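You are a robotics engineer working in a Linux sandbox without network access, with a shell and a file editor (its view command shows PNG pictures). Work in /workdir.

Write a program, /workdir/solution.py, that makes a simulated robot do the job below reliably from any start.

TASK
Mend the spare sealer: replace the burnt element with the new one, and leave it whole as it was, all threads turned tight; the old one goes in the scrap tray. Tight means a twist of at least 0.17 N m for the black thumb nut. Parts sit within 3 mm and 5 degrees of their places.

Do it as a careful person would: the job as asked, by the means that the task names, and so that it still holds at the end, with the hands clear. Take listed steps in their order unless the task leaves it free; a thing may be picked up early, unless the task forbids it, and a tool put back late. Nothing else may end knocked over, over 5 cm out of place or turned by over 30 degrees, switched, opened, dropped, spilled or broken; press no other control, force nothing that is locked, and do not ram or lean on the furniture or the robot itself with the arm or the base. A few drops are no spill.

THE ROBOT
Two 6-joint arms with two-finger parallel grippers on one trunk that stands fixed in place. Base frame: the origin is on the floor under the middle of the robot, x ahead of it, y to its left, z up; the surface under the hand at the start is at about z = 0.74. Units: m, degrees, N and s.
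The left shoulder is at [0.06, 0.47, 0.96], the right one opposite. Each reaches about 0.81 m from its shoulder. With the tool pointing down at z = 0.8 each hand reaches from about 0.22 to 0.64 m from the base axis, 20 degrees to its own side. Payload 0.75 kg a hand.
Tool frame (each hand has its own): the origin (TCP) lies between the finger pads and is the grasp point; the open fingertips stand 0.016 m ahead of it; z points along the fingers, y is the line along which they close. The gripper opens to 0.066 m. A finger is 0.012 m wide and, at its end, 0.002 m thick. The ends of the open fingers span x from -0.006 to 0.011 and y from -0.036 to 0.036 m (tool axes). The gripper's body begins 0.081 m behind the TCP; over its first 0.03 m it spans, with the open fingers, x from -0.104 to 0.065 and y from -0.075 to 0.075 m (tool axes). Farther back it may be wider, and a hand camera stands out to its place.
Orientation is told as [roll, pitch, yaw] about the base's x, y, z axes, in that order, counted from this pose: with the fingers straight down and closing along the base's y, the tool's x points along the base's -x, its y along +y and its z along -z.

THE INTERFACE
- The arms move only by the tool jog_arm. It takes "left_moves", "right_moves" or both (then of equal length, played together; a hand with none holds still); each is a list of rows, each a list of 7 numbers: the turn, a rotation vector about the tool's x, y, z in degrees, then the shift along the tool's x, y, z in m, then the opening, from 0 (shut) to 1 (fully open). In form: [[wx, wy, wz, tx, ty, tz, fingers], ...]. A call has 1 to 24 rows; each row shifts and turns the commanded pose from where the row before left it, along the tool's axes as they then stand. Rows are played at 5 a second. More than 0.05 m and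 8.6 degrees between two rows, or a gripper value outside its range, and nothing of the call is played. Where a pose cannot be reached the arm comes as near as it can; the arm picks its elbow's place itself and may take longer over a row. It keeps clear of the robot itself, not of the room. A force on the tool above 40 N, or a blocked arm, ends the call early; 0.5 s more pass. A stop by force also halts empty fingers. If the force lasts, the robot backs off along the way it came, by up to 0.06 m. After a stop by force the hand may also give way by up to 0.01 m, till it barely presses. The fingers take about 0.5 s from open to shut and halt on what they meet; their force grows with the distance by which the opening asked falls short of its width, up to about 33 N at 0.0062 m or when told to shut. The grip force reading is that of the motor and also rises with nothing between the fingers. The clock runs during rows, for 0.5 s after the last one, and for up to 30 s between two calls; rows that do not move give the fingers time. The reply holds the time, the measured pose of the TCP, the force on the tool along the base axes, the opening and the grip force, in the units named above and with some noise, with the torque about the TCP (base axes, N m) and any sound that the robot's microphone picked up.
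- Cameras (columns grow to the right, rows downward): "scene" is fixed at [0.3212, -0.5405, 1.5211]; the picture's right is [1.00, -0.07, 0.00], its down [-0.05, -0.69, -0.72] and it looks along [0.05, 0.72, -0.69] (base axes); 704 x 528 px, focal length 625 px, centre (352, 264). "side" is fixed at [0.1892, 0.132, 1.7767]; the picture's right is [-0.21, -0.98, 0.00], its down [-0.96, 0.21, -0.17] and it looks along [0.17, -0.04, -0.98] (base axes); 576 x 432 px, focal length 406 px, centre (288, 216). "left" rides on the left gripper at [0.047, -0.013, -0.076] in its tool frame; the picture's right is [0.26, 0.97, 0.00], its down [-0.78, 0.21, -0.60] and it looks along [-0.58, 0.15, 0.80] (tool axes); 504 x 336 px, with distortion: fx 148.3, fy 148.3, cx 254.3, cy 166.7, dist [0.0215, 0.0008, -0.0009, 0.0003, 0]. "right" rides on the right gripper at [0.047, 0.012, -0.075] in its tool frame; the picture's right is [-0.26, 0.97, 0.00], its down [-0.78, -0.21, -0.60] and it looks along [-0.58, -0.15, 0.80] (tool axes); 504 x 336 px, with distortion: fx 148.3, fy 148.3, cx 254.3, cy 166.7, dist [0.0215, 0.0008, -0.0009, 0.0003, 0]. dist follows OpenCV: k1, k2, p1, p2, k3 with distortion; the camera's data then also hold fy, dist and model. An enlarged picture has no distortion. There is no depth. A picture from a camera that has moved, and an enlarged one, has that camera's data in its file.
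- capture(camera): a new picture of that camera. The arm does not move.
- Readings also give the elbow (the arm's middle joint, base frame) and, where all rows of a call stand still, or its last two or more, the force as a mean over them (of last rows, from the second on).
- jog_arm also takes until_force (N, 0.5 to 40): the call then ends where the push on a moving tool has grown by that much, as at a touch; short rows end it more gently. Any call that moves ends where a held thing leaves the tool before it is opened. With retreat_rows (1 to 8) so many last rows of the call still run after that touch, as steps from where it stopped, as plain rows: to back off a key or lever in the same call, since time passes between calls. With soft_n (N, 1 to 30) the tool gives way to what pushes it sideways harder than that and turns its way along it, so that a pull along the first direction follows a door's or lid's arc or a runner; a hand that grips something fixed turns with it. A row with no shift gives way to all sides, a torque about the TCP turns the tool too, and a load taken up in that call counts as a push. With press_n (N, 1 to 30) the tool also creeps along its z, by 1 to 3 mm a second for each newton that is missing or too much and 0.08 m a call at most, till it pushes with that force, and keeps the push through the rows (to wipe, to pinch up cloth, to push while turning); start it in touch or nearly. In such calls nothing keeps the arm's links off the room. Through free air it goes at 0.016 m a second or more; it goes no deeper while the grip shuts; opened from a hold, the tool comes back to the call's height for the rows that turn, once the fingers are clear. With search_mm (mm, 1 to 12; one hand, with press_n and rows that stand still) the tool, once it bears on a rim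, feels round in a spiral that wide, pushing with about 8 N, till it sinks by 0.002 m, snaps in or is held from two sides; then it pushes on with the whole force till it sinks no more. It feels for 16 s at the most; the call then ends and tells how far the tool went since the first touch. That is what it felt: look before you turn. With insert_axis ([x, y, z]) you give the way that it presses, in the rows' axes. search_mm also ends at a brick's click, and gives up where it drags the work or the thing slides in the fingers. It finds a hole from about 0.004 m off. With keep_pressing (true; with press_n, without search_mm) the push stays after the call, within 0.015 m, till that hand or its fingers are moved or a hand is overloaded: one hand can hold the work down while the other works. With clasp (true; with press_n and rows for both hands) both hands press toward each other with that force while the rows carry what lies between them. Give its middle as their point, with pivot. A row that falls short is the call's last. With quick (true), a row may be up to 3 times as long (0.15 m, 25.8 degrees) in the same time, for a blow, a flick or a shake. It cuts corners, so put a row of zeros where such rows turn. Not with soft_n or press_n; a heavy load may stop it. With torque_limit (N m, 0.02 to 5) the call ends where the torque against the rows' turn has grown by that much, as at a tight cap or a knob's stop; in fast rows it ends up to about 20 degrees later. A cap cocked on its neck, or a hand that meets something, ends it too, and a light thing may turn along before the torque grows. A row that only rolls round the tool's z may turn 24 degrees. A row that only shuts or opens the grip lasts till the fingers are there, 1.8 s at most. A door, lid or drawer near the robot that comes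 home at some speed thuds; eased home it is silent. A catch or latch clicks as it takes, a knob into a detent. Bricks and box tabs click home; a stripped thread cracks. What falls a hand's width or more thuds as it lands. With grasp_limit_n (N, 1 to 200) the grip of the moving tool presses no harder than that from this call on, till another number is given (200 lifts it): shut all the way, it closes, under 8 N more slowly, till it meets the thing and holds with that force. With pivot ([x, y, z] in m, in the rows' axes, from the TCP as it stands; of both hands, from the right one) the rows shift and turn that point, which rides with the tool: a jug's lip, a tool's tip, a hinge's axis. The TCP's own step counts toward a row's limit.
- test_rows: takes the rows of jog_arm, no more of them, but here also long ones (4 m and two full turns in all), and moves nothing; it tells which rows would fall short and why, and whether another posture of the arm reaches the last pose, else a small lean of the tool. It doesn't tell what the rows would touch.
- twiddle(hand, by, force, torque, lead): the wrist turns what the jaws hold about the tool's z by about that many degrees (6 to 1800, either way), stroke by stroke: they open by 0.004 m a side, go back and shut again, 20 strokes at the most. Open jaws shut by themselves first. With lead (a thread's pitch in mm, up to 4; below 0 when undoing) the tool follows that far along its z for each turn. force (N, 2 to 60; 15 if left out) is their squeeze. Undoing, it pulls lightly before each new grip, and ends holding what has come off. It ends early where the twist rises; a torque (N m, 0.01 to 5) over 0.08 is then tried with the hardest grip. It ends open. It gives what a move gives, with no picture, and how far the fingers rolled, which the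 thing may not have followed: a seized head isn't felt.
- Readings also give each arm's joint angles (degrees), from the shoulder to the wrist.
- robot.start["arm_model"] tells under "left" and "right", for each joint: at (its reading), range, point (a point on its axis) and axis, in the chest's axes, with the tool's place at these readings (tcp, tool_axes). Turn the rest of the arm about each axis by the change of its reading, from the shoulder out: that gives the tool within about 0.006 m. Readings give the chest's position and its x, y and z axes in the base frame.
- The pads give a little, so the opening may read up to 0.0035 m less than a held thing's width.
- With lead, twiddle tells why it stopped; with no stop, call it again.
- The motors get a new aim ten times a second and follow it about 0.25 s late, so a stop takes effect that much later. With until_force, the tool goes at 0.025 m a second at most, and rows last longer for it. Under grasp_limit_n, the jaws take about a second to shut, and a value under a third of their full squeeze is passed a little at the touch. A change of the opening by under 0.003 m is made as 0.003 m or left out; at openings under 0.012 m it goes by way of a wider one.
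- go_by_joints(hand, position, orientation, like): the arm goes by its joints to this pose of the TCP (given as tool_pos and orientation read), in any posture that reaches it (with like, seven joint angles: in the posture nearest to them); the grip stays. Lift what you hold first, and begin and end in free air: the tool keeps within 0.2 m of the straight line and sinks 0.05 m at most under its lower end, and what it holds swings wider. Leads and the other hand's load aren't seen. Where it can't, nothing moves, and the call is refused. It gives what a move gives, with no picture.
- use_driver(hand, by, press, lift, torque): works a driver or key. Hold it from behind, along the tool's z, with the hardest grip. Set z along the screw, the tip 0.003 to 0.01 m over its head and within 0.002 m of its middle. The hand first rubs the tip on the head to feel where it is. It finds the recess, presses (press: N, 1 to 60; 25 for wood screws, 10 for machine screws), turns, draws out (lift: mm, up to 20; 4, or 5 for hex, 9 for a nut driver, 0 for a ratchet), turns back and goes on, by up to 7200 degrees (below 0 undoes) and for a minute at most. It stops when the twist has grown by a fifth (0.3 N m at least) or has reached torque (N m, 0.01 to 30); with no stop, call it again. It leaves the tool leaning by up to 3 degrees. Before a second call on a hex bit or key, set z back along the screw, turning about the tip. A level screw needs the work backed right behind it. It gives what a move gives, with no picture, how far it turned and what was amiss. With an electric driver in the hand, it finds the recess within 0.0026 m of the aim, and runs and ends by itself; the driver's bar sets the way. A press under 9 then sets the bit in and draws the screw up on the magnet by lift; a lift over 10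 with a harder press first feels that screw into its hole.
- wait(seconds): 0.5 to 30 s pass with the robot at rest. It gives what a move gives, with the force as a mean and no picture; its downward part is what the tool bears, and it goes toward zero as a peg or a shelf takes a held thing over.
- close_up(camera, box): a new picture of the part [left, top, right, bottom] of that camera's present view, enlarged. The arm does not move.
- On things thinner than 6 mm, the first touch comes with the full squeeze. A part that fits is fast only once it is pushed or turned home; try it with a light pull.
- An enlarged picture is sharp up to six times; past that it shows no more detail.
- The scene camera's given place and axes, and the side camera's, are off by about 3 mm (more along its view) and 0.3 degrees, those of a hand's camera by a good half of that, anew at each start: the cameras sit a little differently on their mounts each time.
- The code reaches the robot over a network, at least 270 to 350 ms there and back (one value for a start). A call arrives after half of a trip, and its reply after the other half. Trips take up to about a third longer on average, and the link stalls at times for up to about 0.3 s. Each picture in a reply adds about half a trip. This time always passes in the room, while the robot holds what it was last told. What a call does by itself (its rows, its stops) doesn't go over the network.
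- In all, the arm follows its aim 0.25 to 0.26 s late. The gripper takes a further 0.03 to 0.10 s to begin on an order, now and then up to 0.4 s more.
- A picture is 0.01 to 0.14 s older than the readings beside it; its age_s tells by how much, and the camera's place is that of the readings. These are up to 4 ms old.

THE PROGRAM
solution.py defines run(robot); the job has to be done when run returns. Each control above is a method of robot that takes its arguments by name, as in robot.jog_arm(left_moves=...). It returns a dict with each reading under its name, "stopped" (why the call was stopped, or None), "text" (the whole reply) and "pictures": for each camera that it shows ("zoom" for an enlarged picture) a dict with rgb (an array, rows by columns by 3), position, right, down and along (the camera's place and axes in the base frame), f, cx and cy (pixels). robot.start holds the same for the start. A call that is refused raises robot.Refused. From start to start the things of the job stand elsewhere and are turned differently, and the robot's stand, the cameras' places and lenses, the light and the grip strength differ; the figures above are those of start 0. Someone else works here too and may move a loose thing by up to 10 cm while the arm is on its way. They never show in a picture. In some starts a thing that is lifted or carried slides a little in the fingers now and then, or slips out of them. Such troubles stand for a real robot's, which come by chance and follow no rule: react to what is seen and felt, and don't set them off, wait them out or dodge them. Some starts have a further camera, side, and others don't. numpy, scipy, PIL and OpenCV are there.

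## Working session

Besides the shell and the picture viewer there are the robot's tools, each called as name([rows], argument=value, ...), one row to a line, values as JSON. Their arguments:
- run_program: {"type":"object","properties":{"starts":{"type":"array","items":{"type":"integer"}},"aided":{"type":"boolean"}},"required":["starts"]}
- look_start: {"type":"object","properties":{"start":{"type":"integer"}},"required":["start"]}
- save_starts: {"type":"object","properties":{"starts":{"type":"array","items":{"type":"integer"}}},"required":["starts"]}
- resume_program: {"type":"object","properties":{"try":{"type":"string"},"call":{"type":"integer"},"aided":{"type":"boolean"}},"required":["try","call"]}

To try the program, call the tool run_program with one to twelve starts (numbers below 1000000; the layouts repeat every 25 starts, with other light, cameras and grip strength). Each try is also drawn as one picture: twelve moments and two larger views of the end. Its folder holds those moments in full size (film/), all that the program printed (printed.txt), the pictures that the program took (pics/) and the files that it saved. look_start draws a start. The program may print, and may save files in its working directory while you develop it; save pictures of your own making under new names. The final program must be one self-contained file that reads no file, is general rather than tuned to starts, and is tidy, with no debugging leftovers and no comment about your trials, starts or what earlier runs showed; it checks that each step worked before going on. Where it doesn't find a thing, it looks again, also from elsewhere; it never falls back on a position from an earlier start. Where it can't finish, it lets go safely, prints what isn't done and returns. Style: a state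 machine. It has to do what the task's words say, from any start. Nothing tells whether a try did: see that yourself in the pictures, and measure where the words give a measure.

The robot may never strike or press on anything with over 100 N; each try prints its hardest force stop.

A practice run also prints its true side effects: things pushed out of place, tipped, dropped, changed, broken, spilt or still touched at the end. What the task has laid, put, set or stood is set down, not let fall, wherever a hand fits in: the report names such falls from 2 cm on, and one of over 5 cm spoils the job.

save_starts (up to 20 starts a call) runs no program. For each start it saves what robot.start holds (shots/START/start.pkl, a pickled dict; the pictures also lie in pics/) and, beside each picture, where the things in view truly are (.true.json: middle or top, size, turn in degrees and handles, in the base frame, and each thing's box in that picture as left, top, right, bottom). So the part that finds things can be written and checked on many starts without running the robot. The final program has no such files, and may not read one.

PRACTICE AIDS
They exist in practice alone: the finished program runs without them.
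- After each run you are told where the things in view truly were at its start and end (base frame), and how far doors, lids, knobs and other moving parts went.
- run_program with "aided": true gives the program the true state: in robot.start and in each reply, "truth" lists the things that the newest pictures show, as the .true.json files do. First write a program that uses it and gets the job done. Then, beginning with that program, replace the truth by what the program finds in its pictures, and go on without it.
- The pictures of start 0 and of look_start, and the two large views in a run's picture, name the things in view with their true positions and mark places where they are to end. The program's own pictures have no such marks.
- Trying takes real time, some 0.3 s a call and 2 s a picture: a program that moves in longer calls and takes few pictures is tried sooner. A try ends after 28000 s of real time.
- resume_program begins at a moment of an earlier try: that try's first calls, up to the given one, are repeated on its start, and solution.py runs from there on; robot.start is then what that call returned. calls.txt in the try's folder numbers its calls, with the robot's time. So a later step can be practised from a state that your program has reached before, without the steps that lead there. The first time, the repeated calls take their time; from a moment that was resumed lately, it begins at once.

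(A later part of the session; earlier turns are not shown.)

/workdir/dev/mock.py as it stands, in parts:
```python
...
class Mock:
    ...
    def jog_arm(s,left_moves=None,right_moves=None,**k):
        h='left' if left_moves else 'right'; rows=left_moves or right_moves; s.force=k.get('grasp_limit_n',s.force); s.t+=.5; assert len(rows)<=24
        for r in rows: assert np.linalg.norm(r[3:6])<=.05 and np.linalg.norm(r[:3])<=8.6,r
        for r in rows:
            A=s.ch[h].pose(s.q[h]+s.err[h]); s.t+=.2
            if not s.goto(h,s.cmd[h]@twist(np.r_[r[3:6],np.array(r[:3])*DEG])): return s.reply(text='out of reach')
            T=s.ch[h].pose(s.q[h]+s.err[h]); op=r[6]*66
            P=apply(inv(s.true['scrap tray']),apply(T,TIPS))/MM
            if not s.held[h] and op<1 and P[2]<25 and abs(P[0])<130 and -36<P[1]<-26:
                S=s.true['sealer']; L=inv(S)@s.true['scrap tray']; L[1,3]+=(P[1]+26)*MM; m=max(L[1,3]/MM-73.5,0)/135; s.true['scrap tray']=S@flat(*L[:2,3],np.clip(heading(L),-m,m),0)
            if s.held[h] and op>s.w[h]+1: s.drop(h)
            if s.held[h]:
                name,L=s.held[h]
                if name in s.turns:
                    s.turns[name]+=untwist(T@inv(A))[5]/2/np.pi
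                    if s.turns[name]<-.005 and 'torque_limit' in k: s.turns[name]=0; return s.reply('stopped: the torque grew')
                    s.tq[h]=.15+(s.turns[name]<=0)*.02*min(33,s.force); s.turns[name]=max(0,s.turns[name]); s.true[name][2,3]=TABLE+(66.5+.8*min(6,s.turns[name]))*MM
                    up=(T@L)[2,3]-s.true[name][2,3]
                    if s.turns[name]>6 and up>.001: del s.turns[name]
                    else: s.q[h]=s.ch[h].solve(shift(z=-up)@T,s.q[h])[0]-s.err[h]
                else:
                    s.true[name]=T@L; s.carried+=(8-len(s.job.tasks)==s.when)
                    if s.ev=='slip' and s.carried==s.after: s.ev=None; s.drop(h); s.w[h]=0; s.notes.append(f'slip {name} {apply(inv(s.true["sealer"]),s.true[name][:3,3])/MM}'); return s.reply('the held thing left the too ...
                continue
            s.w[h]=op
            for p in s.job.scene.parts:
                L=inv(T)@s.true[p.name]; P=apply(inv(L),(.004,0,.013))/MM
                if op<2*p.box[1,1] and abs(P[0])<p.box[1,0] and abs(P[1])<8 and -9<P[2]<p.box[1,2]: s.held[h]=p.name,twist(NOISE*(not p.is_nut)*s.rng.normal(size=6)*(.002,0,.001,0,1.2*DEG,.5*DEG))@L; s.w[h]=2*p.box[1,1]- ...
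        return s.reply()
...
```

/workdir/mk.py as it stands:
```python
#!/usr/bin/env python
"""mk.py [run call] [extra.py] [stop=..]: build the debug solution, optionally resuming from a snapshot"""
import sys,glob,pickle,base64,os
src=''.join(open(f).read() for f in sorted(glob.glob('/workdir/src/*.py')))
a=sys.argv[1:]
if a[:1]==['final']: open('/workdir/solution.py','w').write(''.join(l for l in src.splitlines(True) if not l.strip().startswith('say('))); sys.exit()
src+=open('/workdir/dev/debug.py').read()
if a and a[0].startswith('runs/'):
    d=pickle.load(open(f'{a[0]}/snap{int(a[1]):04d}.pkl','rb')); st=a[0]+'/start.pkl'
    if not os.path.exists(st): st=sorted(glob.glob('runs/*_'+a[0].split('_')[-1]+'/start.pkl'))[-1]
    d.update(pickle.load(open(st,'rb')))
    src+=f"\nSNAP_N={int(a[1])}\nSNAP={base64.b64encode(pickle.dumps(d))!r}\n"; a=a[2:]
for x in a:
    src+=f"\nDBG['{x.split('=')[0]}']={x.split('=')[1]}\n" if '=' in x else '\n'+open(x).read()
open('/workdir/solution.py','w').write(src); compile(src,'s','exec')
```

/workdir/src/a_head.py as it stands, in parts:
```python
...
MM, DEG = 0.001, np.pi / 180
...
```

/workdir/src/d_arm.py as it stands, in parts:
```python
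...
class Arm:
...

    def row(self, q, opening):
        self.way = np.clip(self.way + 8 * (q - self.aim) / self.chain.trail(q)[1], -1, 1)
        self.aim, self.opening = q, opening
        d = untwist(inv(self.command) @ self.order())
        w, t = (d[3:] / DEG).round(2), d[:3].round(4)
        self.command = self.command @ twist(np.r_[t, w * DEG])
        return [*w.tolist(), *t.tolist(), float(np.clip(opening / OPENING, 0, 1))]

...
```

```bash
cd /workdir; sleep 100; grep "^3063" /tmp/m1.txt | cut -c400-1500; cat /tmp/m1.txt /tmp/m2.txt | grep -c "FAIL"; grep "slip burnt" /tmp/m1.txt | cut -c1-200; grep "moved new" /tmp/m2.txt | cut -c1-200
```

```text
aw_up |   File "<string>", line 101, in close_in |   File "<string>", line 155, in travel |   File "<string>", line 178, in follow |   File "<string>", line 149, in play_rows |   File "<string>", line 251, in call |   File "/workdir/dev/mock.py", line 50, in jog_arm |     for r in rows: assert np.linalg.norm(r[3:6])<=.05 and np.linalg.norm(r[:3])<=8.6,r |                           ^^^^^^^^^^^^^^^^^^^^^^^^^^^^^^^^^^^^^^^^^^^^^^^^^^^^^^^^^^ | AssertionError: [1.98, 1.94, -0.35, 0.0156, -0.0215, 0.0425, 0.7575757575757576]
7
3005 OK 1117s cpu 20 slip burnt element [ 10.2 125.3   4. ] | set_down: the left hand was the held thing left the tool
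3009 OK 1111s cpu 18 slip burnt element [-7.7 75.5  4. ] | set_down: the left hand was the held thing left the tool
3016 FAIL [ 476.  -117.2]-99 [ 354. -118.]-99 [ 605. -129.]-95 1146s cpu 32 slip burnt element [-8.9 47.4  0. ] | set_down: the right hand was the held thing left the tool | take: the burnt element is
3019 OK 1142s cpu 24 slip burnt element [ 0. -0. 60.] | take: the burnt element is not between the fingers
3025 OK 1168s cpu 21 slip burnt element [ 0.  0. 60.] | take: the left hand was the held thing left the tool
3026 FAIL [444.5 -34.3]-98 [305. -71.]-98 [562. -67.]-92 1323s cpu 165 slip burnt element [ -1.3 -18.1  48. ] | take: the right hand was the held thing left the tool | take: the burnt element is not b
3032 OK 1145s cpu 21 slip burnt element [ 0.  0. 60.] | take: the left hand was the held thing left the tool
3043 OK 1132s cpu 20 slip burnt element [ -3.6 119.6   4. ] | set_down: the left hand was the held thing left the tool
3051 OK 1162s cpu 21 slip burnt element [29.2 77.8  4. ] | set_down: the right hand was the held thing left the tool
3053 FAIL [468.2  50.6]-72 [323.  40.]-77 [577.  73.]-78 1312s cpu 58 slip burnt element [ 3.  23.5 48. ] | set_down: the left hand was the held thing left the tool | take: the burnt element is not be
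3058 FAIL [433.2  90.3]-80 [310.  66.]-81 [549. 117.]-77 1294s cpu 105 slip burnt element [ 3.4 21.  48. ] | set_down: the left hand was the held thing left the tool | take: the burnt element is not b
3062 OK 1141s cpu 19 slip burnt element [ 0.5 82.1  4. ] | set_down: the right hand was the held thing left the tool
3065 OK 1140s cpu 18 slip burnt element [-0.  0. 60.] | take: the right hand was the held thing left the tool
3066 OK 1140s cpu 17 slip burnt element [-3.1 79.   4. ] | set_down: the right hand was the held thing left the tool
3076 FAIL [444.4 -34.3]-99 [305. -71.]-98 [562. -67.]-92 1177s cpu 33 slip burnt element [ 5.6 45.   4. ] | set_down: the right hand was the held thing left the tool | take: the burnt element is not w
3077 OK 1144s cpu 21 slip burnt element [-20.2  85.7   4. ] | set_down: the left hand was the held thing left the tool
3086 OK 1142s cpu 20 slip burnt element [10.9 89.7  4. ] | set_down: the right hand was the held thing left the tool
3109 OK 1119s cpu 18 moved new element to [279.6  38. ] | take: the new element is not where it was
3126 OK 1197s cpu 21 moved new element to [237.8  30.3] <way new element>sealer 6.0> <spot new element>sealer 5.4> | take: the new element is not where it was
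3129 OK 1156s cpu 20 moved new element to [227.9 -78.3] <way new element>sealer 6.0> | take: the new element is not where it was
3161 OK 1161s cpu 20 moved new element to [235.6 -97.1] <way new element>sealer 6.0> | take: the new element is not where it was
3164 FAIL [474.6  80.7]-79 [350. -23.]-79 [588.  85.]-80 764s cpu 17 moved new element to [254.2 -31.2] | take: the new element is not where it was | take: the new element is not between the fingers
3179 OK 1181s cpu 19 moved new element to [ 223.6 -104.2] <way new element>sealer 6.0> | take: the new element is not where it was
```

```bash
cd /workdir && cat > /tmp/e.py <<'EOF'
from dev.ed import *
with Ed(D) as e:
    e.rep('''    def row(self, q, opening):
''','''    def row(self, q, opening):
        """The row that leads to these joint angles; what exceeds a row's limits is left for the next one."""
''')
    e.rep('''        w, t = (d[3:] / DEG).round(2), d[:3].round(4)
''','''        d /= max(1.0, np.linalg.norm(d[:3]) / (49 * MM), np.linalg.norm(d[3:]) / (8.5 * DEG))
        w, t = (d[3:] / DEG).round(2), d[:3].round(4)
''')
EOF
PYTHONPATH=. python /tmp/e.py && grep -n "^def untwist" -A4 src/a_head.py; grep -n "^ELEMENT\|^TRAY\|^BODY" src/c_shapes.py; sed -i 's/-9<P\[2\]<p.box\[1,2\]:/-9<P[2]<p.box[1,2]+2:/' dev/mock.py; export OMP_NUM_THREADS=1; (NOISE=1 EV=slip python dev/mock.py 3063 3026 3053 > /tmp/m1.txt &  (NOISE=1 EV=move python dev/mock.py 3164;  NOISE=1 EV=slip python dev/mock.py 3058) > /tmp/m2.txt; wait); cat /tmp/m1.txt /tmp/m2.txt | cut -c1-400
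```

```text
49:def untwist(T):
50-    return np.r_[T[:3, 3], Rotation.from_matrix(T[:3, :3]).as_rotvec()]
51-
52-
53-def flat(x, y, yaw, z=TABLE):
7:BODY = ((-175.1, -36, 4.6), (124.9, 36, 48))
13:ELEMENT = ((-109, -7, 0), (109, 7, 5))
16:TRAY = ((-135, -37.5, 0), (135, 37.5, 26))
3063 OK 1206s cpu 32 slip front nut [100.    0.   71.3] | undo: the right hand was the held thing left the tool
3026 OK 1172s cpu 44 slip burnt element [ -1.3 -18.1  48. ] | take: the right hand was the held thing left the tool
3053 OK 1176s cpu 23 slip burnt element [ 3.  23.5 48. ] | set_down: the left hand was the held thing left the tool

3099 OK 1132s cpu 34 slip cover [ -8.2 -76.9  16. ] | take: the left hand was the held thing left the tool
3164 OK 1180s cpu 31 moved new element to [254.2 -31.2] | take: the new element is not where it was
3058 OK 1175s cpu 39 slip burnt element [ 3.4 21.  48. ] | set_down: the left hand was the held thing left the tool
```

```bash
cd /workdir && ./mk.py final && grep -n "say\|DBG\|truth\|pickle\|open(" solution.py; python -m py_compile solution.py && wc -l solution.py && rm -rf bak/src_ctx11 && cp -r src bak/src_ctx11 && cp solution.py bak/final_candidate3.py && diff bak/final_candidate2.py solution.py; ls runs | sed 's/.*start//' | sort -n | uniq | tr '\n' ' '
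```

```text
1657 solution.py
600a601
>         """The row that leads to these joint angles; what exceeds a row's limits is left for the next one."""
603a605
>         d /= max(1.0, np.linalg.norm(d[:3]) / (49 * MM), np.linalg.norm(d[3:]) / (8.5 * DEG))
1206c1208
<             spots = [part.seat]
---
>             spots, least = [part.seat], CRAMPED
1208,1209c1210,1211
<             xs, ys = ((20, -20, 35, -35, 0), (-4, 8, 14)) if part.is_nut else ((0, 15, -15, 30, -30), (38, 32, 44, 26, 49, -42))
<             others, spacing = self.neighbours(part), (14 if part.is_nut else 7) * MM
---
>             xs, ys = ((20, -20, 35, -35, 0), (-4, 2, 8, 14)) if part.is_nut else ((0, 15, -15, 30, -30), (38, 35, 41, 32, 44, 26, 49, -42))
>             others, spacing, least = self.neighbours(part), (14 if part.is_nut else 7) * MM, 0 if arm.load else CRAMPED
1212,1213c1214,1215
<         return pick((self.access(arm, part, T, hold), inv(goal.pose) @ T) for spot in spots
<                     for T in self.turned(arm, part, goal.pose @ spot) if part.is_nut or T[:3, 0] @ now[:3, 0] > -0.3)
---
>         return pick(((self.access(arm, part, T, hold), inv(goal.pose) @ T) for spot in spots
>                      for T in self.turned(arm, part, goal.pose @ spot) if part.is_nut or T[:3, 0] @ now[:3, 0] > -0.3), least)
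1621,1622c1623,1624
<         arm, part = self.arm, self.arm.load
<         detour = part, self.scene.sealer if part is self.scene.burnt else self.scene.rest
---
>         arm, part, scene = self.arm, self.arm.load, self.scene
>         detour = part, scene.sealer if part is scene.burnt or self.tasks[0] == (scene.cover, scene.rest) else scene.rest
1624c1626
<             part.put(levelled(part.pose, self.scene.floor(part.pose[:3, 3])))
---
>             part.put(levelled(part.pose, scene.floor(part.pose[:3, 3])))
1627c1629
<         elif part and self.troubles % 3 == 0 and self.tasks[0] != detour:
---
>         elif part and self.troubles % 3 == 0 and detour not in self.tasks[:2]:
0 1 2 3 4 5 6 7 8 9 10 11 12 13 14 15 16 17 18 19 20 21 22 23 24 25 26 27 28 29 30 31 32 33 34 35 36 37 38 39 40 41 42 43 44 45 46 47 48 52 53 54 55 57 59 61 75 76 77 79 80 81 82 83 84 85 86 87 88 89 90 91 92 93 94 95 96 97 98 1003 10008 20311 31000 47126 58352 64478 72604 83730 91856 100014 105982 120008 131011 142013 150015 163014 174015 185016 196017 217018 236109 238019 249020 251021 262022 345618 377235 518362 612321 801223 
```

run_program(starts=[407017,418023,429020,431007,442000,453001,464002,475003,486004,497006,508010,529012])

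```text
start 407017: the program ran to its end; ended at 1615 s after 830 calls; force stops 0; side effects: none; picture: runs/039_start407017/film.png
truly, at the start (base frame, m): spare sealer middle [0.449, 0.113, 0.796], turned -75.0 degrees; new element middle [0.287, 0.084, 0.758], turned -73.0 degrees; jaw cover middle [0.456, 0.089, 0.802], turned -75.0 degrees; black thumb nut middle [0.43, 0.186, 0.814], turned -75.0 degrees; black thumb nut middle [0.482, -0.008, 0.814], turned -75.0 degrees; scrap tray top [0.557, 0.109, 0.744], turned -77.0 degrees; spare sealer arm middle [0.397, 0.307, 0.985], turned to 115.0 degrees (shut 0.0, open 115.0); strip rest middle [0.329, 0.097, 0.748], turned -73.0 degrees; folded red t-shirt middle [0.501, -0.188, 0.771], turned -75.0 degrees; folded grey t-shirt middle [0.498, -0.185, 0.75], turned -78.0 degrees; scrap tray middle [0.557, 0.109, 0.753], turned -77.0 degrees
truly, at the end (base frame, m): spare sealer middle [0.446, 0.111, 0.796], turned -77.0 degrees; new element middle [0.452, 0.086, 0.802], turned -77.0 degrees; jaw cover middle [0.451, 0.087, 0.802], turned -77.0 degrees; black thumb nut middle [0.429, 0.184, 0.814], turned -62.0 degrees; black thumb nut middle [0.475, -0.011, 0.814], turned 83.0 degrees; burnt element middle [0.528, 0.102, 0.746], turned -76.0 degrees; scrap tray top [0.527, 0.104, 0.744], turned -77.0 degrees; spare sealer arm middle [0.4, 0.306, 0.985], turned to 115.0 degrees (shut 0.0, open 115.0); yellow t-shirt middle [0.48, -0.439, 0.77], its own corners (two of the hem, then the upper outer ends) [[0.399, -0.437, 0.742], [0.476, -0.469, 0.744], [0.488, -0.525, 0.741], [0.406, -0.365, 0.741]], the middle of its top edge [0.581, -0.44, 0.749], 17% lying open
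truly, parts that move: spare sealer arm turns from 0 (shut) to 115 (open) degrees: 115 at the start, 115 to 115 on the way, 115 at the end
Done: the new element is in, the cover is on, both nuts are tight and the old element is in the tray.

start 418023: the program ran to its end; ended at 1700 s after 913 calls; force stops 0; side effects: none; picture: runs/039_start418023/film.png
truly, at the start (base frame, m): spare sealer middle [0.472, -0.059, 0.796], turned -98.0 degrees; new element middle [0.302, -0.011, 0.758], turned -113.0 degrees; jaw cover middle [0.468, -0.084, 0.802], turned -98.0 degrees; black thumb nut middle [0.482, 0.015, 0.814], turned -98.0 degrees; black thumb nut middle [0.454, -0.183, 0.814], turned -98.0 degrees; scrap tray top [0.584, -0.108, 0.744], turned -98.0 degrees; spare sealer arm middle [0.5, 0.14, 0.985], turned to 115.0 degrees (shut 0.0, open 115.0); strip rest middle [0.342, -0.028, 0.748], turned -113.0 degrees; folded red t-shirt middle [0.425, -0.365, 0.771], turned -97.0 degrees; folded grey t-shirt middle [0.422, -0.361, 0.75], turned -99.0 degrees; scrap tray middle [0.584, -0.108, 0.753], turned -98.0 degrees
truly, at the end (base frame, m): spare sealer middle [0.471, -0.06, 0.796], turned -98.0 degrees; new element middle [0.467, -0.085, 0.802], turned -98.0 degrees; jaw cover middle [0.467, -0.085, 0.802], turned -98.0 degrees; black thumb nut middle [0.481, 0.014, 0.814], turned -136.0 degrees; black thumb nut middle [0.453, -0.184, 0.814], turned 146.0 degrees; burnt element middle [0.547, -0.108, 0.746], turned -98.0 degrees; scrap tray top [0.544, -0.104, 0.744], turned -100.0 degrees; yellow t-shirt middle [0.313, -0.591, 0.77], its own corners (two of the hem, then the upper outer ends) [[0.239, -0.56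, 0.742], [0.298, -0.618, 0.744], [0.29, -0.674, 0.741], [0.271, -0.495, 0.741]], the middle of its top edge [0.407, -0.629, 0.749], 17% lying open; folded red t-shirt middle [0.425, -0.365, 0.771], turned -97.0 degrees; folded grey t-shirt middle [0.422, -0.361, 0.75], turned -99.0 degrees
truly, parts that move: spare sealer arm turns from 0 (shut) to 115 (open) degrees: 115 at the start, 115 to 115 on the way, 115 at the end
Done: the new element is in, the cover is on, both nuts are tight and the old element is in the tray.

start 429020: the program ran to its end; ended at 1768 s after 930 calls; force stops 0; side effects: none; picture: runs/039_start429020/film.png
truly, at the start (base frame, m): spare sealer middle [0.444, -0.043, 0.796], turned -91.0 degrees; new element middle [0.287, -0.011, 0.758], turned -90.0 degrees; jaw cover middle [0.444, -0.068, 0.802], turned -91.0 degrees; black thumb nut middle [0.446, 0.032, 0.814], turned -91.0 degrees; black thumb nut middle [0.442, -0.168, 0.814], turned -91.0 degrees; burnt element middle [0.444, -0.068, 0.802], turned -91.0 degrees; scrap tray top [0.569, -0.095, 0.744], turned -91.0 degrees; spare sealer arm middle [0.448, 0.158, 0.985], turned to 115.0 degrees (shut 0.0, open 115.0); strip rest middle [0.331, -0.011, 0.748], turned -90.0 degrees; folded red t-shirt middle [0.444, -0.37, 0.771], turned -89.0 degrees; folded grey t-shirt middle [0.441, -0.366, 0.75], turned -92.0 degrees; scrap tray middle [0.569, -0.095, 0.753], turned -91.0 degrees
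truly, at the end (base frame, m): spare sealer middle [0.438, -0.045, 0.796], turned -93.0 degrees; new element middle [0.437, -0.069, 0.802], turned -92.0 degrees; jaw cover middle [0.436, -0.07, 0.802], turned -93.0 degrees; black thumb nut middle [0.441, 0.03, 0.814], turned -149.0 degrees; black thumb nut middle [0.432, -0.17, 0.814], turned -32.0 degrees; burnt element middle [0.527, -0.103, 0.746], turned -94.0 degrees; scrap tray top [0.528, -0.096, 0.744], turned -94.0 degrees; yellow t-shirt middle [0.362, -0.608, 0.77], its own corners (two of the hem, then the upper outer ends) [[0.284, -0.586, 0.742], [0.35, -0.636, 0.744], [0.349, -0.694, 0.741], [0.308, -0.518, 0.741]], the middle of its top edge [0.46, -0.634, 0.749], 17% lying open; folded red t-shirt middle [0.444, -0.37, 0.771], turned -89.0 degrees; folded grey t-shirt middle [0.441, -0.366, 0.75], turned -92.0 degrees; spare sealer arm middle [0.447, 0.156, 0.985], turned to 115.0 degrees (shut 0.0, open 115.0)
truly, parts that move: spare sealer arm turns from 0 (shut) to 115 (open) degrees: 115 at the start, 115 to 115 on the way, 115 at the end
Done: the new element is in, the cover is on, both nuts are tight and the old element is in the tray.

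start 431007: the program ran to its end; ended at 1745 s after 904 calls; force stops 0; side effects: none; picture: runs/039_start431007/film.png
truly, at the start (base frame, m): spare sealer middle [0.468, 0.073, 0.796], turned -89.0 degrees; new element middle [0.304, 0.1, 0.758], turned -92.0 degrees; jaw cover middle [0.468, 0.048, 0.802], turned -89.0 degrees; black thumb nut middle [0.467, 0.148, 0.814], turned -89.0 degrees; black thumb nut middle [0.47, -0.052, 0.814], turned -89.0 degrees; scrap tray top [0.586, 0.046, 0.744], turned -91.0 degrees; spare sealer arm middle [0.465, 0.274, 0.985], turned to 115.0 degrees (shut 0.0, open 115.0); strip rest middle [0.348, 0.099, 0.748], turned -92.0 degrees; folded red t-shirt middle [0.461, -0.229, 0.771], turned -89.0 degrees; folded grey t-shirt middle [0.458, -0.226, 0.75], turned -92.0 degrees; scrap tray middle [0.586, 0.046, 0.753], turned -91.0 degrees
truly, at the end (base frame, m): spare sealer middle [0.468, 0.073, 0.796], turned -89.0 degrees; new element middle [0.468, 0.048, 0.802], turned -89.0 degrees; jaw cover middle [0.468, 0.049, 0.802], turned -89.0 degrees; black thumb nut middle [0.466, 0.148, 0.814], turned -90.0 degrees; black thumb nut middle [0.469, -0.052, 0.814], turned 137.0 degrees; burnt element middle [0.552, 0.061, 0.746], turned -91.0 degrees; scrap tray top [0.547, 0.047, 0.744], turned -87.0 degrees; yellow t-shirt middle [0.379, -0.468, 0.77], its own corners (two of the hem, then the upper outer ends) [[0.302, -0.446, 0.742], [0.368, -0.496, 0.744], [0.366, -0.553, 0.741], [0.325, -0.378, 0.741]], the middle of its top edge [0.477, -0.493, 0.749], 17% lying open; spare sealer arm middle [0.465, 0.274, 0.985], turned to 115.0 degrees (shut 0.0, open 115.0); folded red t-shirt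 middle [0.461, -0.229, 0.771], turned -89.0 degrees
truly, parts that move: spare sealer arm turns from 0 (shut) to 115 (open) degrees: 115 at the start, 115 to 115 on the way, 115 at the end
fit: the front nut did not go onto its studs
tighten: the front nut is not where it was
Done: the new element is in, the cover is on, both nuts are tight and the old element is in the tray.

start 442000: the program ran to its end; ended at 1647 s after 866 calls; force stops 0; side effects: none; picture: runs/039_start442000/film.png
truly, at the start (base frame, m): spare sealer middle [0.456, 0.127, 0.796], turned -93.0 degrees; new element middle [0.263, 0.07, 0.758], turned -90.0 degrees; jaw cover middle [0.454, 0.102, 0.802], turned -93.0 degrees; black thumb nut middle [0.461, 0.202, 0.814], turned -93.0 degrees; black thumb nut middle [0.448, 0.002, 0.814], turned -93.0 degrees; burnt element middle [0.454, 0.102, 0.802], turned -93.0 degrees; scrap tray top [0.568, 0.077, 0.744], turned -90.0 degrees; spare sealer arm middle [0.468, 0.327, 0.985], turned to 115.0 degrees (shut 0.0, open 115.0); folded red t-shirt middle [0.448, -0.2, 0.771], turned -88.0 degrees; strip rest middle [0.307, 0.07, 0.748], turned -90.0 degrees; folded grey t-shirt middle [0.445, -0.196, 0.75], turned -91.0 degrees; scrap tray middle [0.568, 0.077, 0.753], turned -90.0 degrees; yellow t-shirt middle [0.37, -0.44, 0.77], its own corners (two of the hem, then the upper outer ends) [[0.292, -0.42, 0.742], [0.359, -0.468, 0.744], [0.359, -0.526, 0.741], [0.314, -0.351, 0.741]], the middle of its top edge [0.469, -0.464, 0.749], 17% lying open
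truly, at the end (base frame, m): spare sealer middle [0.454, 0.127, 0.796], turned -94.0 degrees; new element middle [0.453, 0.101, 0.802], turned -94.0 degrees; jaw cover middle [0.453, 0.102, 0.802], turned -94.0 degrees; black thumb nut middle [0.459, 0.202, 0.814], turned -71.0 degrees; black thumb nut middle [0.446, 0.003, 0.814], turned 148.0 degrees; burnt element middle [0.534, 0.086, 0.746], turned -92.0 degrees; scrap tray top [0.528, 0.077, 0.744], turned -95.0 degrees; yellow t-shirt middle [0.37, -0.44, 0.77], its own corners (two of the hem, then the upper outer ends) [[0.292, -0.42, 0.742], [0.359, -0.468, 0.744], [0.359, -0.526, 0.741], [0.314, -0.351, 0.741]], the middle of its top edge [0.469, -0.464, 0.749], 17% lying open; spare sealer arm middle [0.468, 0.328, 0.985], turned to 115.0 degrees (shut 0.0, open 115.0)
truly, parts that move: spare sealer arm turns from 0 (shut) to 115 (open) degrees: 115 at the start, 115 to 115 on the way, 115 at the end
Done: the new element is in, the cover is on, both nuts are tight and the old element is in the tray.

start 453001: the program ran to its end; ended at 1786 s after 991 calls; force stops 0; side effects: none; picture: runs/039_start453001/film.png
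truly, at the start (base frame, m): spare sealer middle [0.453, -0.01, 0.796], turned -98.0 degrees; new element middle [0.261, -0.065, 0.758], turned -98.0 degrees; jaw cover middle [0.449, -0.035, 0.802], turned -98.0 degrees; black thumb nut middle [0.463, 0.064, 0.814], turned -98.0 degrees; black thumb nut middle [0.436, -0.134, 0.814], turned -98.0 degrees; scrap tray top [0.562, -0.067, 0.744], turned -92.0 degrees; spare sealer arm middle [0.481, 0.189, 0.985], turned to 115.0 degrees (shut 0.0, open 115.0); folded red t-shirt middle [0.428, -0.337, 0.771], turned -91.0 degrees; folded grey t-shirt middle [0.425, -0.334, 0.75], turned -94.0 degrees; strip rest middle [0.305, -0.071, 0.748], turned -98.0 degrees; scrap tray middle [0.562, -0.067, 0.753], turned -92.0 degrees; yellow t-shirt middle [0.339, -0.573, 0.77], its own corners (two of the hem, then the upper outer ends) [[0.262, -0.549, 0.742], [0.327, -0.601, 0.744], [0.323, -0.658, 0.741], [0.288, -0.482, 0.741]], the middle of its top edge [0.436, -0.602, 0.749], 17% lying open
truly, at the end (base frame, m): spare sealer middle [0.449, -0.012, 0.796], turned -98.0 degrees; new element middle [0.445, -0.036, 0.802], turned -98.0 degrees; jaw cover middle [0.446, -0.036, 0.802], turned -98.0 degrees; black thumb nut middle [0.46, 0.062, 0.814], turned 63.0 degrees; black thumb nut middle [0.431, -0.135, 0.814], turned 153.0 degrees; burnt element middle [0.53, -0.075, 0.746], turned -101.0 degrees; scrap tray top [0.525, -0.067, 0.744], turned -101.0 degrees; yellow t-shirt middle [0.339, -0.573, 0.77], its own corners (two of the hem, then the upper outer ends) [[0.262, -0.549, 0.742], [0.327, -0.601, 0.744], [0.323, -0.658, 0.741], [0.288, -0.482, 0.741]], the middle of its top edge [0.436, -0.602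, 0.749], 17% lying open; folded red t-shirt middle [0.428, -0.337, 0.771], turned -91.0 degrees; folded grey t-shirt middle [0.425, -0.334, 0.75], turned -94.0 degrees; spare sealer arm middle [0.479, 0.187, 0.985], turned to 115.0 degrees (shut 0.0, open 115.0)
truly, parts that move: spare sealer arm turns from 0 (shut) to 115 (open) degrees: 115 at the start, 115 to 115 on the way, 115 at the end
Done: the new element is in, the cover is on, both nuts are tight and the old element is in the tray.

start 464002: the program ran to its end; ended at 1678 s after 873 calls; force stops 0; side effects: none; picture: runs/039_start464002/film.png
truly, at the start (base frame, m): spare sealer middle [0.473, 0.087, 0.796], turned -86.0 degrees; new element middle [0.293, 0.042, 0.758], turned -71.0 degrees; jaw cover middle [0.475, 0.062, 0.802], turned -86.0 degrees; black thumb nut middle [0.469, 0.162, 0.814], turned -86.0 degrees; black thumb nut middle [0.481, -0.038, 0.814], turned -86.0 degrees; scrap tray top [0.584, 0.077, 0.744], turned -80.0 degrees; spare sealer arm middle [0.461, 0.287, 0.985], turned to 115.0 degrees (shut 0.0, open 115.0); strip rest middle [0.334, 0.056, 0.748], turned -71.0 degrees; folded red t-shirt middle [0.513, -0.216, 0.771], turned -78.0 degrees; folded grey t-shirt middle [0.51, -0.213, 0.75], turned -81.0 degrees; scrap tray middle [0.584, 0.077, 0.753], turned -80.0 degrees
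truly, at the end (base frame, m): spare sealer middle [0.473, 0.087, 0.796], turned -87.0 degrees; new element middle [0.474, 0.061, 0.802], turned -87.0 degrees; jaw cover middle [0.474, 0.061, 0.802], turned -87.0 degrees; black thumb nut middle [0.469, 0.162, 0.814], turned -95.0 degrees; black thumb nut middle [0.48, -0.038, 0.814], turned -146.0 degrees; burnt element middle [0.567, 0.074, 0.746], turned -83.0 degrees; scrap tray top [0.554, 0.073, 0.744], turned -85.0 degrees; spare sealer arm middle [0.462, 0.287, 0.985], turned to 115.0 degrees (shut 0.0, open 115.0); yellow t-shirt middle [0.479, -0.466, 0.77], its own corners (two of the hem, then the upper outer ends) [[0.399, -0.46, 0.742], [0.473, -0.496, 0.744], [0.482, -0.552, 0.741], [0.408, -0.388, 0.741]], the middle of its top edge [0.58, -0.472, 0.749], 17% lying open
truly, parts that move: spare sealer arm turns from 0 (shut) to 115 (open) degrees: 115 at the start, 115 to 115 on the way, 115 at the end
Done: the new element is in, the cover is on, both nuts are tight and the old element is in the tray.

start 475003: the program ran to its end; ended at 1705 s after 878 calls; force stops 0; side effects: none; picture: runs/039_start475003/film.png
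truly, at the start (base frame, m): spare sealer middle [0.465, 0.076, 0.796], turned -72.0 degrees; new element middle [0.281, 0.03, 0.758], turned -77.0 degrees; jaw cover middle [0.472, 0.052, 0.802], turned -72.0 degrees; black thumb nut middle [0.442, 0.147, 0.814], turned -72.0 degrees; black thumb nut middle [0.503, -0.043, 0.814], turned -72.0 degrees; burnt element middle [0.472, 0.052, 0.802], turned -72.0 degrees; scrap tray top [0.577, 0.073, 0.744], turned -78.0 degrees; spare sealer arm middle [0.404, 0.267, 0.985], turned to 115.0 degrees (shut 0.0, open 115.0); strip rest middle [0.323, 0.04, 0.748], turned -77.0 degrees; folded red t-shirt middle [0.516, -0.223, 0.771], turned -76.0 degrees; folded grey t-shirt middle [0.513, -0.22, 0.75], turned -79.0 degrees; scrap tray middle [0.577, 0.073, 0.753], turned -78.0 degrees
truly, at the end (base frame, m): spare sealer middle [0.464, 0.077, 0.796], turned -72.0 degrees; new element middle [0.471, 0.052, 0.802], turned -72.0 degrees; jaw cover middle [0.472, 0.052, 0.802], turned -72.0 degrees; black thumb nut middle [0.441, 0.148, 0.814], turned -19.0 degrees; black thumb nut middle [0.502, -0.042, 0.814], turned 112.0 degrees; burnt element middle [0.558, 0.07, 0.746], turned -71.0 degrees; scrap tray top [0.55, 0.069, 0.744], turned -71.0 degrees; spare sealer arm middle [0.402, 0.268, 0.985], turned to 115.0 degrees (shut 0.0, open 115.0); yellow t-shirt middle [0.491, -0.474, 0.77], its own corners (two of the hem, then the upper outer ends) [[0.41, -0.47, 0.742], [0.486, -0.504, 0.744], [0.497, -0.56, 0.741], [0.418, -0.398, 0.741]], the middle of its top edge [0.592, -0.477, 0.749], 17% lying open
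truly, parts that move: spare sealer arm turns from 0 (shut) to 115 (open) degrees: 115 at the start, 115 to 115 on the way, 115 at the end
Done: the new element is in, the cover is on, both nuts are tight and the old element is in the tray.

start 486004: the program ran to its end; ended at 1934 s after 1081 calls; force stops 0; side effects: none; picture: runs/039_start486004/film.png
truly, at the start (base frame, m): spare sealer middle [0.476, -0.076, 0.796], turned -80.0 degrees; new element middle [0.297, -0.095, 0.758], turned -89.0 degrees; jaw cover middle [0.48, -0.1, 0.802], turned -80.0 degrees; black thumb nut middle [0.463, -0.002, 0.814], turned -80.0 degrees; black thumb nut middle [0.497, -0.199, 0.814], turned -80.0 degrees; scrap tray top [0.593, -0.093, 0.744], turned -87.0 degrees; spare sealer arm middle [0.441, 0.122, 0.985], turned to 115.0 degrees (shut 0.0, open 115.0); folded red t-shirt middle [0.486, -0.375, 0.771], turned -86.0 degrees; folded grey t-shirt middle [0.483, -0.372, 0.75], turned -88.0 degrees; strip rest middle [0.341, -0.095, 0.748], turned -89.0 degrees; scrap tray middle [0.593, -0.093, 0.753], turned -87.0 degrees; sealer leaflet middle [0.768, -0.164, 0.873], turned -82.0 degrees; yellow t-shirt middle [0.419, -0.618, 0.77], its own corners (two of the hem, then the upper outer ends) [[0.341, -0.602, 0.742], [0.41, -0.647, 0.744], [0.412, -0.704, 0.741], [0.36, -0.532, 0.741]], the middle of its top edge [0.519, -0.638, 0.749], 17% lying open
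truly, at the end (base frame, m): spare sealer middle [0.47, -0.078, 0.796], turned -82.0 degrees; new element middle [0.473, -0.103, 0.802], turned -82.0 degrees; jaw cover middle [0.473, -0.103, 0.802], turned -82.0 degrees; black thumb nut middle [0.46, -0.003, 0.814], turned 51.0 degrees; black thumb nut middle [0.486, -0.202, 0.814], turned -90.0 degrees; burnt element middle [0.563, -0.107, 0.746], turned -81.0 degrees; scrap tray top [0.552, -0.098, 0.744], turned -81.0 degrees; yellow t-shirt middle [0.419, -0.618, 0.77], its own corners (two of the hem, then the upper outer ends) [[0.341, -0.602, 0.742], [0.41, -0.647, 0.744], [0.412, -0.704, 0.741], [0.36, -0.532, 0.741]], the middle of its top edge [0.519, -0.638, 0.749], 17% lying open; folded red t-shirt middle [0.486, -0.375, 0.771], turned -86.0 degrees; folded grey t-shirt middle [0.483, -0.372, 0.75], turned -88.0 degrees
truly, parts that move: spare sealer arm turns from 0 (shut) to 115 (open) degrees: 115 at the start, 115 to 115 on the way, 115 at the end
take: the right hand was stopped in row 5 (right hand): the held thing left the tool; the commanded pose is now the measured one
take: the right hand was stopped in row 5 (right hand): the held thing left the tool; the commanded pose is now the measured one
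Done: the new element is in, the cover is on, both nuts are tight and the old element is in the tray.

start 497006: the program ran to its end; ended at 1695 s after 934 calls; force stops 0; side effects: none; picture: runs/039_start497006/film.png
truly, at the start (base frame, m): spare sealer middle [0.481, -0.058, 0.796], turned -102.0 degrees; new element middle [0.284, -0.048, 0.758], turned -100.0 degrees; jaw cover middle [0.476, -0.082, 0.802], turned -102.0 degrees; black thumb nut middle [0.497, 0.015, 0.814], turned -102.0 degrees; black thumb nut middle [0.454, -0.18, 0.814], turned -102.0 degrees; scrap tray top [0.57, -0.123, 0.744], turned -99.0 degrees; spare sealer arm middle [0.524, 0.138, 0.985], turned to 115.0 degrees (shut 0.0, open 115.0); folded red t-shirt middle [0.406, -0.376, 0.771], turned -98.0 degrees; folded grey t-shirt middle [0.404, -0.372, 0.75], turned -100.0 degrees; strip rest middle [0.327, -0.056, 0.748], turned -100.0 degrees; scrap tray middle [0.57, -0.123, 0.753], turned -99.0 degrees; sealer leaflet middle [0.703, -0.25, 0.873], turned -99.0 degrees; yellow t-shirt middle [0.29, -0.6, 0.77], its own corners (two of the hem, then the upper outer ends) [[0.217, -0.567, 0.742], [0.275, -0.626, 0.744], [0.265, -0.683, 0.741], [0.25, -0.503, 0.741]], the middle of its top edge [0.383, -0.64, 0.749], 17% lying open
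truly, at the end (base frame, m): spare sealer middle [0.479, -0.058, 0.796], turned -103.0 degrees; new element middle [0.474, -0.082, 0.802], turned -103.0 degrees; jaw cover middle [0.473, -0.082, 0.802], turned -103.0 degrees; black thumb nut middle [0.497, 0.015, 0.814], turned 179.0 degrees; black thumb nut middle [0.451, -0.18, 0.814], turned -111.0 degrees; burnt element middle [0.542, -0.125, 0.746], turned -102.0 degrees; scrap tray top [0.543, -0.12, 0.744], turned -104.0 degrees; yellow t-shirt middle [0.29, -0.6, 0.77], its own corners (two of the hem, then the upper outer ends) [[0.217, -0.567, 0.742], [0.275, -0.626, 0.744], [0.265, -0.683, 0.741], [0.25, -0.503, 0.741]], the middle of its top edge [0.383, -0.64, 0.749], 17% lying open; folded red t-shirt middle [0.406, -0.376, 0.771], turned -98.0 degrees; folded grey t-shirt middle [0.404, -0.372, 0.75], turned -100.0 degrees
truly, parts that move: spare sealer arm turns from 0 (shut) to 115 (open) degrees: 115 at the start, 115 to 115 on the way, 115 at the end
fit: the front nut did not go onto its studs
tighten: the front nut is not where it was
Done: the new element is in, the cover is on, both nuts are tight and the old element is in the tray.

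start 508010: the program ran to its end; ended at 1705 s after 886 calls; force stops 0; side effects: none; picture: runs/039_start508010/film.png
truly, at the start (base frame, m): spare sealer middle [0.464, 0.118, 0.796], turned -75.0 degrees; new element middle [0.277, 0.149, 0.758], turned -87.0 degrees; jaw cover middle [0.471, 0.094, 0.802], turned -75.0 degrees; black thumb nut middle [0.445, 0.191, 0.814], turned -75.0 degrees; black thumb nut middle [0.497, -0.002, 0.814], turned -75.0 degrees; scrap tray top [0.585, 0.123, 0.744], turned -76.0 degrees; spare sealer arm middle [0.412, 0.312, 0.985], turned to 115.0 degrees (shut 0.0, open 115.0); folded red t-shirt middle [0.534, -0.175, 0.771], turned -75.0 degrees; strip rest middle [0.321, 0.151, 0.748], turned -87.0 degrees; folded grey t-shirt middle [0.53, -0.172, 0.75], turned -77.0 degrees; scrap tray middle [0.585, 0.123, 0.753], turned -76.0 degrees
truly, at the end (base frame, m): spare sealer middle [0.462, 0.117, 0.796], turned -76.0 degrees; new element middle [0.468, 0.092, 0.802], turned -76.0 degrees; jaw cover middle [0.467, 0.093, 0.802], turned -76.0 degrees; black thumb nut middle [0.444, 0.19, 0.814], turned -48.0 degrees; black thumb nut middle [0.492, -0.004, 0.814], turned 129.0 degrees; burnt element middle [0.547, 0.114, 0.746], turned -77.0 degrees; scrap tray top [0.545, 0.115, 0.744], turned -73.0 degrees; spare sealer arm middle [0.413, 0.312, 0.985], turned to 115.0 degrees (shut 0.0, open 115.0); yellow t-shirt middle [0.515, -0.426, 0.77], its own corners (two of the hem, then the upper outer ends) [[0.435, -0.425, 0.742], [0.511, -0.456, 0.744], [0.524, -0.512, 0.741], [0.44, -0.353, 0.741]], the middle of its top edge [0.617, -0.426, 0.749], 17% lying open
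truly, parts that move: spare sealer arm turns from 0 (shut) to 115 (open) degrees: 115 at the start, 115 to 115 on the way, 115 at the end
Done: the new element is in, the cover is on, both nuts are tight and the old element is in the tray.

start 529012: the program ran to its end; ended at 1711 s after 903 calls; force stops 0; side effects: none; picture: runs/039_start529012/film.png
truly, at the start (base frame, m): spare sealer middle [0.478, -0.098, 0.796], turned -99.0 degrees; new element middle [0.311, -0.044, 0.758], turned -99.0 degrees; jaw cover middle [0.474, -0.122, 0.802], turned -99.0 degrees; black thumb nut middle [0.489, -0.024, 0.814], turned -99.0 degrees; black thumb nut middle [0.459, -0.221, 0.814], turned -99.0 degrees; burnt element middle [0.474, -0.122, 0.802], turned -99.0 degrees; scrap tray top [0.592, -0.139, 0.744], turned -100.0 degrees; spare sealer arm middle [0.508, 0.101, 0.985], turned to 115.0 degrees (shut 0.0, open 115.0); strip rest middle [0.355, -0.05, 0.748], turned -99.0 degrees; folded red t-shirt middle [0.423, -0.39, 0.771], turned -99.0 degrees; folded grey t-shirt middle [0.421, -0.386, 0.75], turned -101.0 degrees; scrap tray middle [0.592, -0.139, 0.753], turned -100.0 degrees; yellow t-shirt middle [0.304, -0.612, 0.77], its own corners (two of the hem, then the upper outer ends) [[0.231, -0.578, 0.742], [0.288, -0.638, 0.744], [0.277, -0.694, 0.741], [0.265, -0.514, 0.741]], the middle of its top edge [0.396, -0.653, 0.749], 17% lying open
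truly, at the end (base frame, m): spare sealer middle [0.475, -0.098, 0.796], turned -100.0 degrees; new element middle [0.47, -0.124, 0.802], turned -100.0 degrees; jaw cover middle [0.471, -0.122, 0.802], turned -100.0 degrees; black thumb nut middle [0.488, -0.024, 0.814], turned 130.0 degrees; black thumb nut middle [0.454, -0.221, 0.814], turned -112.0 degrees; burnt element middle [0.552, -0.143, 0.746], turned -101.0 degrees; scrap tray top [0.551, -0.133, 0.744], turned -100.0 degrees; yellow t-shirt middle [0.304, -0.612, 0.77], its own corners (two of the hem, then the upper outer ends) [[0.231, -0.578, 0.742], [0.288, -0.638, 0.744], [0.277, -0.694, 0.741], [0.265, -0.514, 0.741]], the middle of its top edge [0.396, -0.653, 0.749], 17% lying open; folded red t-shirt middle [0.423, -0.39, 0.771], turned -99.0 degrees; folded grey t-shirt middle [0.421, -0.386, 0.75], turned -101.0 degrees
truly, parts that move: spare sealer arm turns from 0 (shut) to 115 (open) degrees: 115 at the start, 115 to 115 on the way, 115 at the end
take: the right hand was stopped in row 9 (right hand): the held thing left the tool; the commanded pose is now the measured one
Done: the new element is in, the cover is on, both nuts are tight and the old element is in the tray.
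```

```bash
cd /workdir; for s in 431007 497006; do echo == $s; tail -215 runs/039_start$s/calls.txt | awk '{printf "%s:%s%s ", $1, int($2), substr($4,1,1)}'; echo; ls runs/039_start$s/pics | tail -3; done; cat mont.py
```

```text
== 431007
690:1312j 691:1315j 692:1316j 693:1319j 694:1320j 695:1326j 696:1327j 697:1333j 698:1336j 699:1336c 700:1337c 701:1339j 702:1341j 703:1341c 704:1342c 705:1344j 706:1345j 707:1347j 708:1349j 709:1354j 710:1356j 711:1356c 712:1357c 713:1360j 714:1360c 715:1360c 716:1362j 717:1364j 718:1364c 719:1365c 720:1366j 721:1367j 722:1369j 723:1370j 724:1371j 725:1372c 726:1372c 727:1375j 728:1375c 729:1376c 730:1379j 731:1379c 732:1380c 733:1384j 734:1384c 735:1384c 736:1387j 737:1392j 738:1395j 739:1395c 740:1396c 741:1397j 742:1399j 743:1399c 744:1400c 745:1401j 746:1403j 747:1404j 748:1405j 749:1407j 750:1407c 751:1408c 752:1410j 753:1411c 754:1411c 755:1413j 756:1415j 757:1415c 758:1416c 759:1423j 760:1425j 761:1425c 762:1426c 763:1429j 764:1432j 765:1432c 766:1433c 767:1434c 768:1438j 769:1439c 770:1439c 771:1441j 772:1441c 773:1442c 774:1448j 775:1450j 776:1450c 777:1451c 778:1453j 779:1455j 780:1455c 781:1456c 782:1457j 783:1459j 784:1465j 785:1467j 786:1469j 787:1475j 788:1477j 789:1477c 790:1478c 791:1479j 792:1486j 793:1488j 794:1490j 795:1496j 796:1498j 797:1498c 798:1499c 799:1500j 800:1506j 801:1508j 802:1509j 803:1515j 804:1517j 805:1517c 806:1518c 807:1519j 808:1521j 809:1527j 810:1529j 811:1531j 812:1537j 813:1538j 814:1539c 815:1539c 816:1541j 817:1542j 818:1548j 819:1550j 820:1551j 821:1557j 822:1559j 823:1559c 824:1560c 825:1562j 826:1568j 827:1570j 828:1572j 829:1578j 830:1580j 831:1580c 832:1581c 833:1582j 834:1591j 835:1593j 836:1594j 837:1600j 838:1602j 839:1602c 840:1603c 841:1604j 842:1611j 843:1613j 844:1614j 845:1620j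 846:1622j 847:1622c 848:1623c 849:1625j 850:1633j 851:1635j 852:1636j 853:1642j 854:1644j 855:1644c 856:1645c 857:1646j 858:1655j 859:1657j 860:1658j 861:1664j 862:1666j 863:1666c 864:1667c 865:1669j 866:1675j 867:1677j 868:1678j 869:1684j 870:1686j 871:1686c 872:1687c 873:1688j 874:1695j 875:1697j 876:1698j 877:1704j 878:1706j 879:1706c 880:1707c 881:1708j 882:1711j 883:1712g 884:1713j 885:1715j 886:1715c 887:1716c 888:1717j 889:1719j 890:1720j 891:1722j 892:1723g 893:1724j 894:1726j 895:1726c 896:1727c 897:1728j 898:1731j 899:1732j 900:1734j 901:1736j 902:1737j 903:1743j 904:1745j 
957_zoom.png
958_zoom.json
958_zoom.png
== 497006
720:1282j 721:1286j 722:1286c 723:1286c 724:1288j 725:1289j 726:1291j 727:1292g 728:1294j 729:1295j 730:1295c 731:1296c 732:1297j 733:1300j 734:1301j 735:1303j 736:1305j 737:1308j 738:1309c 739:1309c 740:1311j 741:1313j 742:1314c 743:1314c 744:1316j 745:1317j 746:1319j 747:1320j 748:1322j 749:1328j 750:1329j 751:1329c 752:1330c 753:1333j 754:1333c 755:1333c 756:1335j 757:1337j 758:1337c 759:1337c 760:1339j 761:1340j 762:1341j 763:1343j 764:1343c 765:1343c 766:1346j 767:1346c 768:1347c 769:1350j 770:1350c 771:1351c 772:1354j 773:1355c 774:1355c 775:1358j 776:1359j 777:1360c 778:1360c 779:1362j 780:1363j 781:1363c 782:1364c 783:1365j 784:1367j 785:1367c 786:1368c 787:1370j 788:1371c 789:1371c 790:1373j 791:1375j 792:1375c 793:1376c 794:1381j 795:1381c 796:1382c 797:1383j 798:1387j 799:1387c 800:1388c 801:1388c 802:1389c 803:1390c 804:1394j 805:1395c 806:1395c 807:1397j 808:1397c 809:1398c 810:1404j 811:1406j 812:1406c 813:1407c 814:1408j 815:1410j 816:1410c 817:1411c 818:1412j 819:1421j 820:1424j 821:1425j 822:1431j 823:1433j 824:1433c 825:1434c 826:1435j 827:1442j 828:1444j 829:1446j 830:1451j 831:1453j 832:1454c 833:1454c 834:1456j 835:1463j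 836:1466j 837:1467j 838:1473j 839:1475j 840:1475c 841:1476c 842:1477j 843:1485j 844:1487j 845:1488j 846:1494j 847:1496j 848:1496c 849:1497c 850:1498j 851:1505j 852:1507j 853:1508j 854:1514j 855:1516j 856:1516c 857:1517c 858:1519j 859:1525j 860:1527j 861:1529j 862:1534j 863:1536j 864:1537c 865:1537c 866:1539j 867:1545j 868:1547j 869:1549j 870:1555j 871:1557j 872:1557c 873:1557c 874:1559j 875:1566j 876:1568j 877:1570j 878:1575j 879:1577j 880:1578c 881:1578c 882:1580j 883:1588j 884:1590j 885:1592j 886:1597j 887:1600j 888:1600c 889:1600c 890:1602j 891:1609j 892:1611j 893:1612j 894:1618j 895:1620j 896:1620c 897:1621c 898:1622j 899:1630j 900:1633j 901:1634j 902:1640j 903:1642j 904:1642c 905:1643c 906:1644j 907:1651j 908:1653j 909:1655j 910:1660j 911:1663j 912:1663c 913:1663c 914:1665j 915:1666j 916:1667g 917:1669j 918:1670j 919:1670c 920:1671c 921:1672j 922:1674j 923:1675g 924:1676j 925:1677j 926:1678c 927:1678c 928:1680j 929:1682j 930:1683j 931:1686j 932:1687j 933:1689j 934:1695j 
988_zoom.png
989_zoom.json
989_zoom.png
import sys
from PIL import Image
def mont(files,out,cols=2,scale=1.0):
    ims=[Image.open(f).convert('RGB') if isinstance(f,str) else Image.fromarray(f) for f in files]
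    ims=[i.resize((int(i.width*scale),int(i.height*scale)),Image.LANCZOS) for i in ims]
    w=max(i.width for i in ims);h=max(i.height for i in ims)
    rows=(len(ims)+cols-1)//cols
    M=Image.new('RGB',(w*cols,h*rows))
    for k,i in enumerate(ims): M.paste(i,((k%cols)*w,(k//cols)*h))
    M.save(out)
if __name__=='__main__':
    mont(sys.argv[4:],sys.argv[1],int(sys.argv[2]),float(sys.argv[3]))
```

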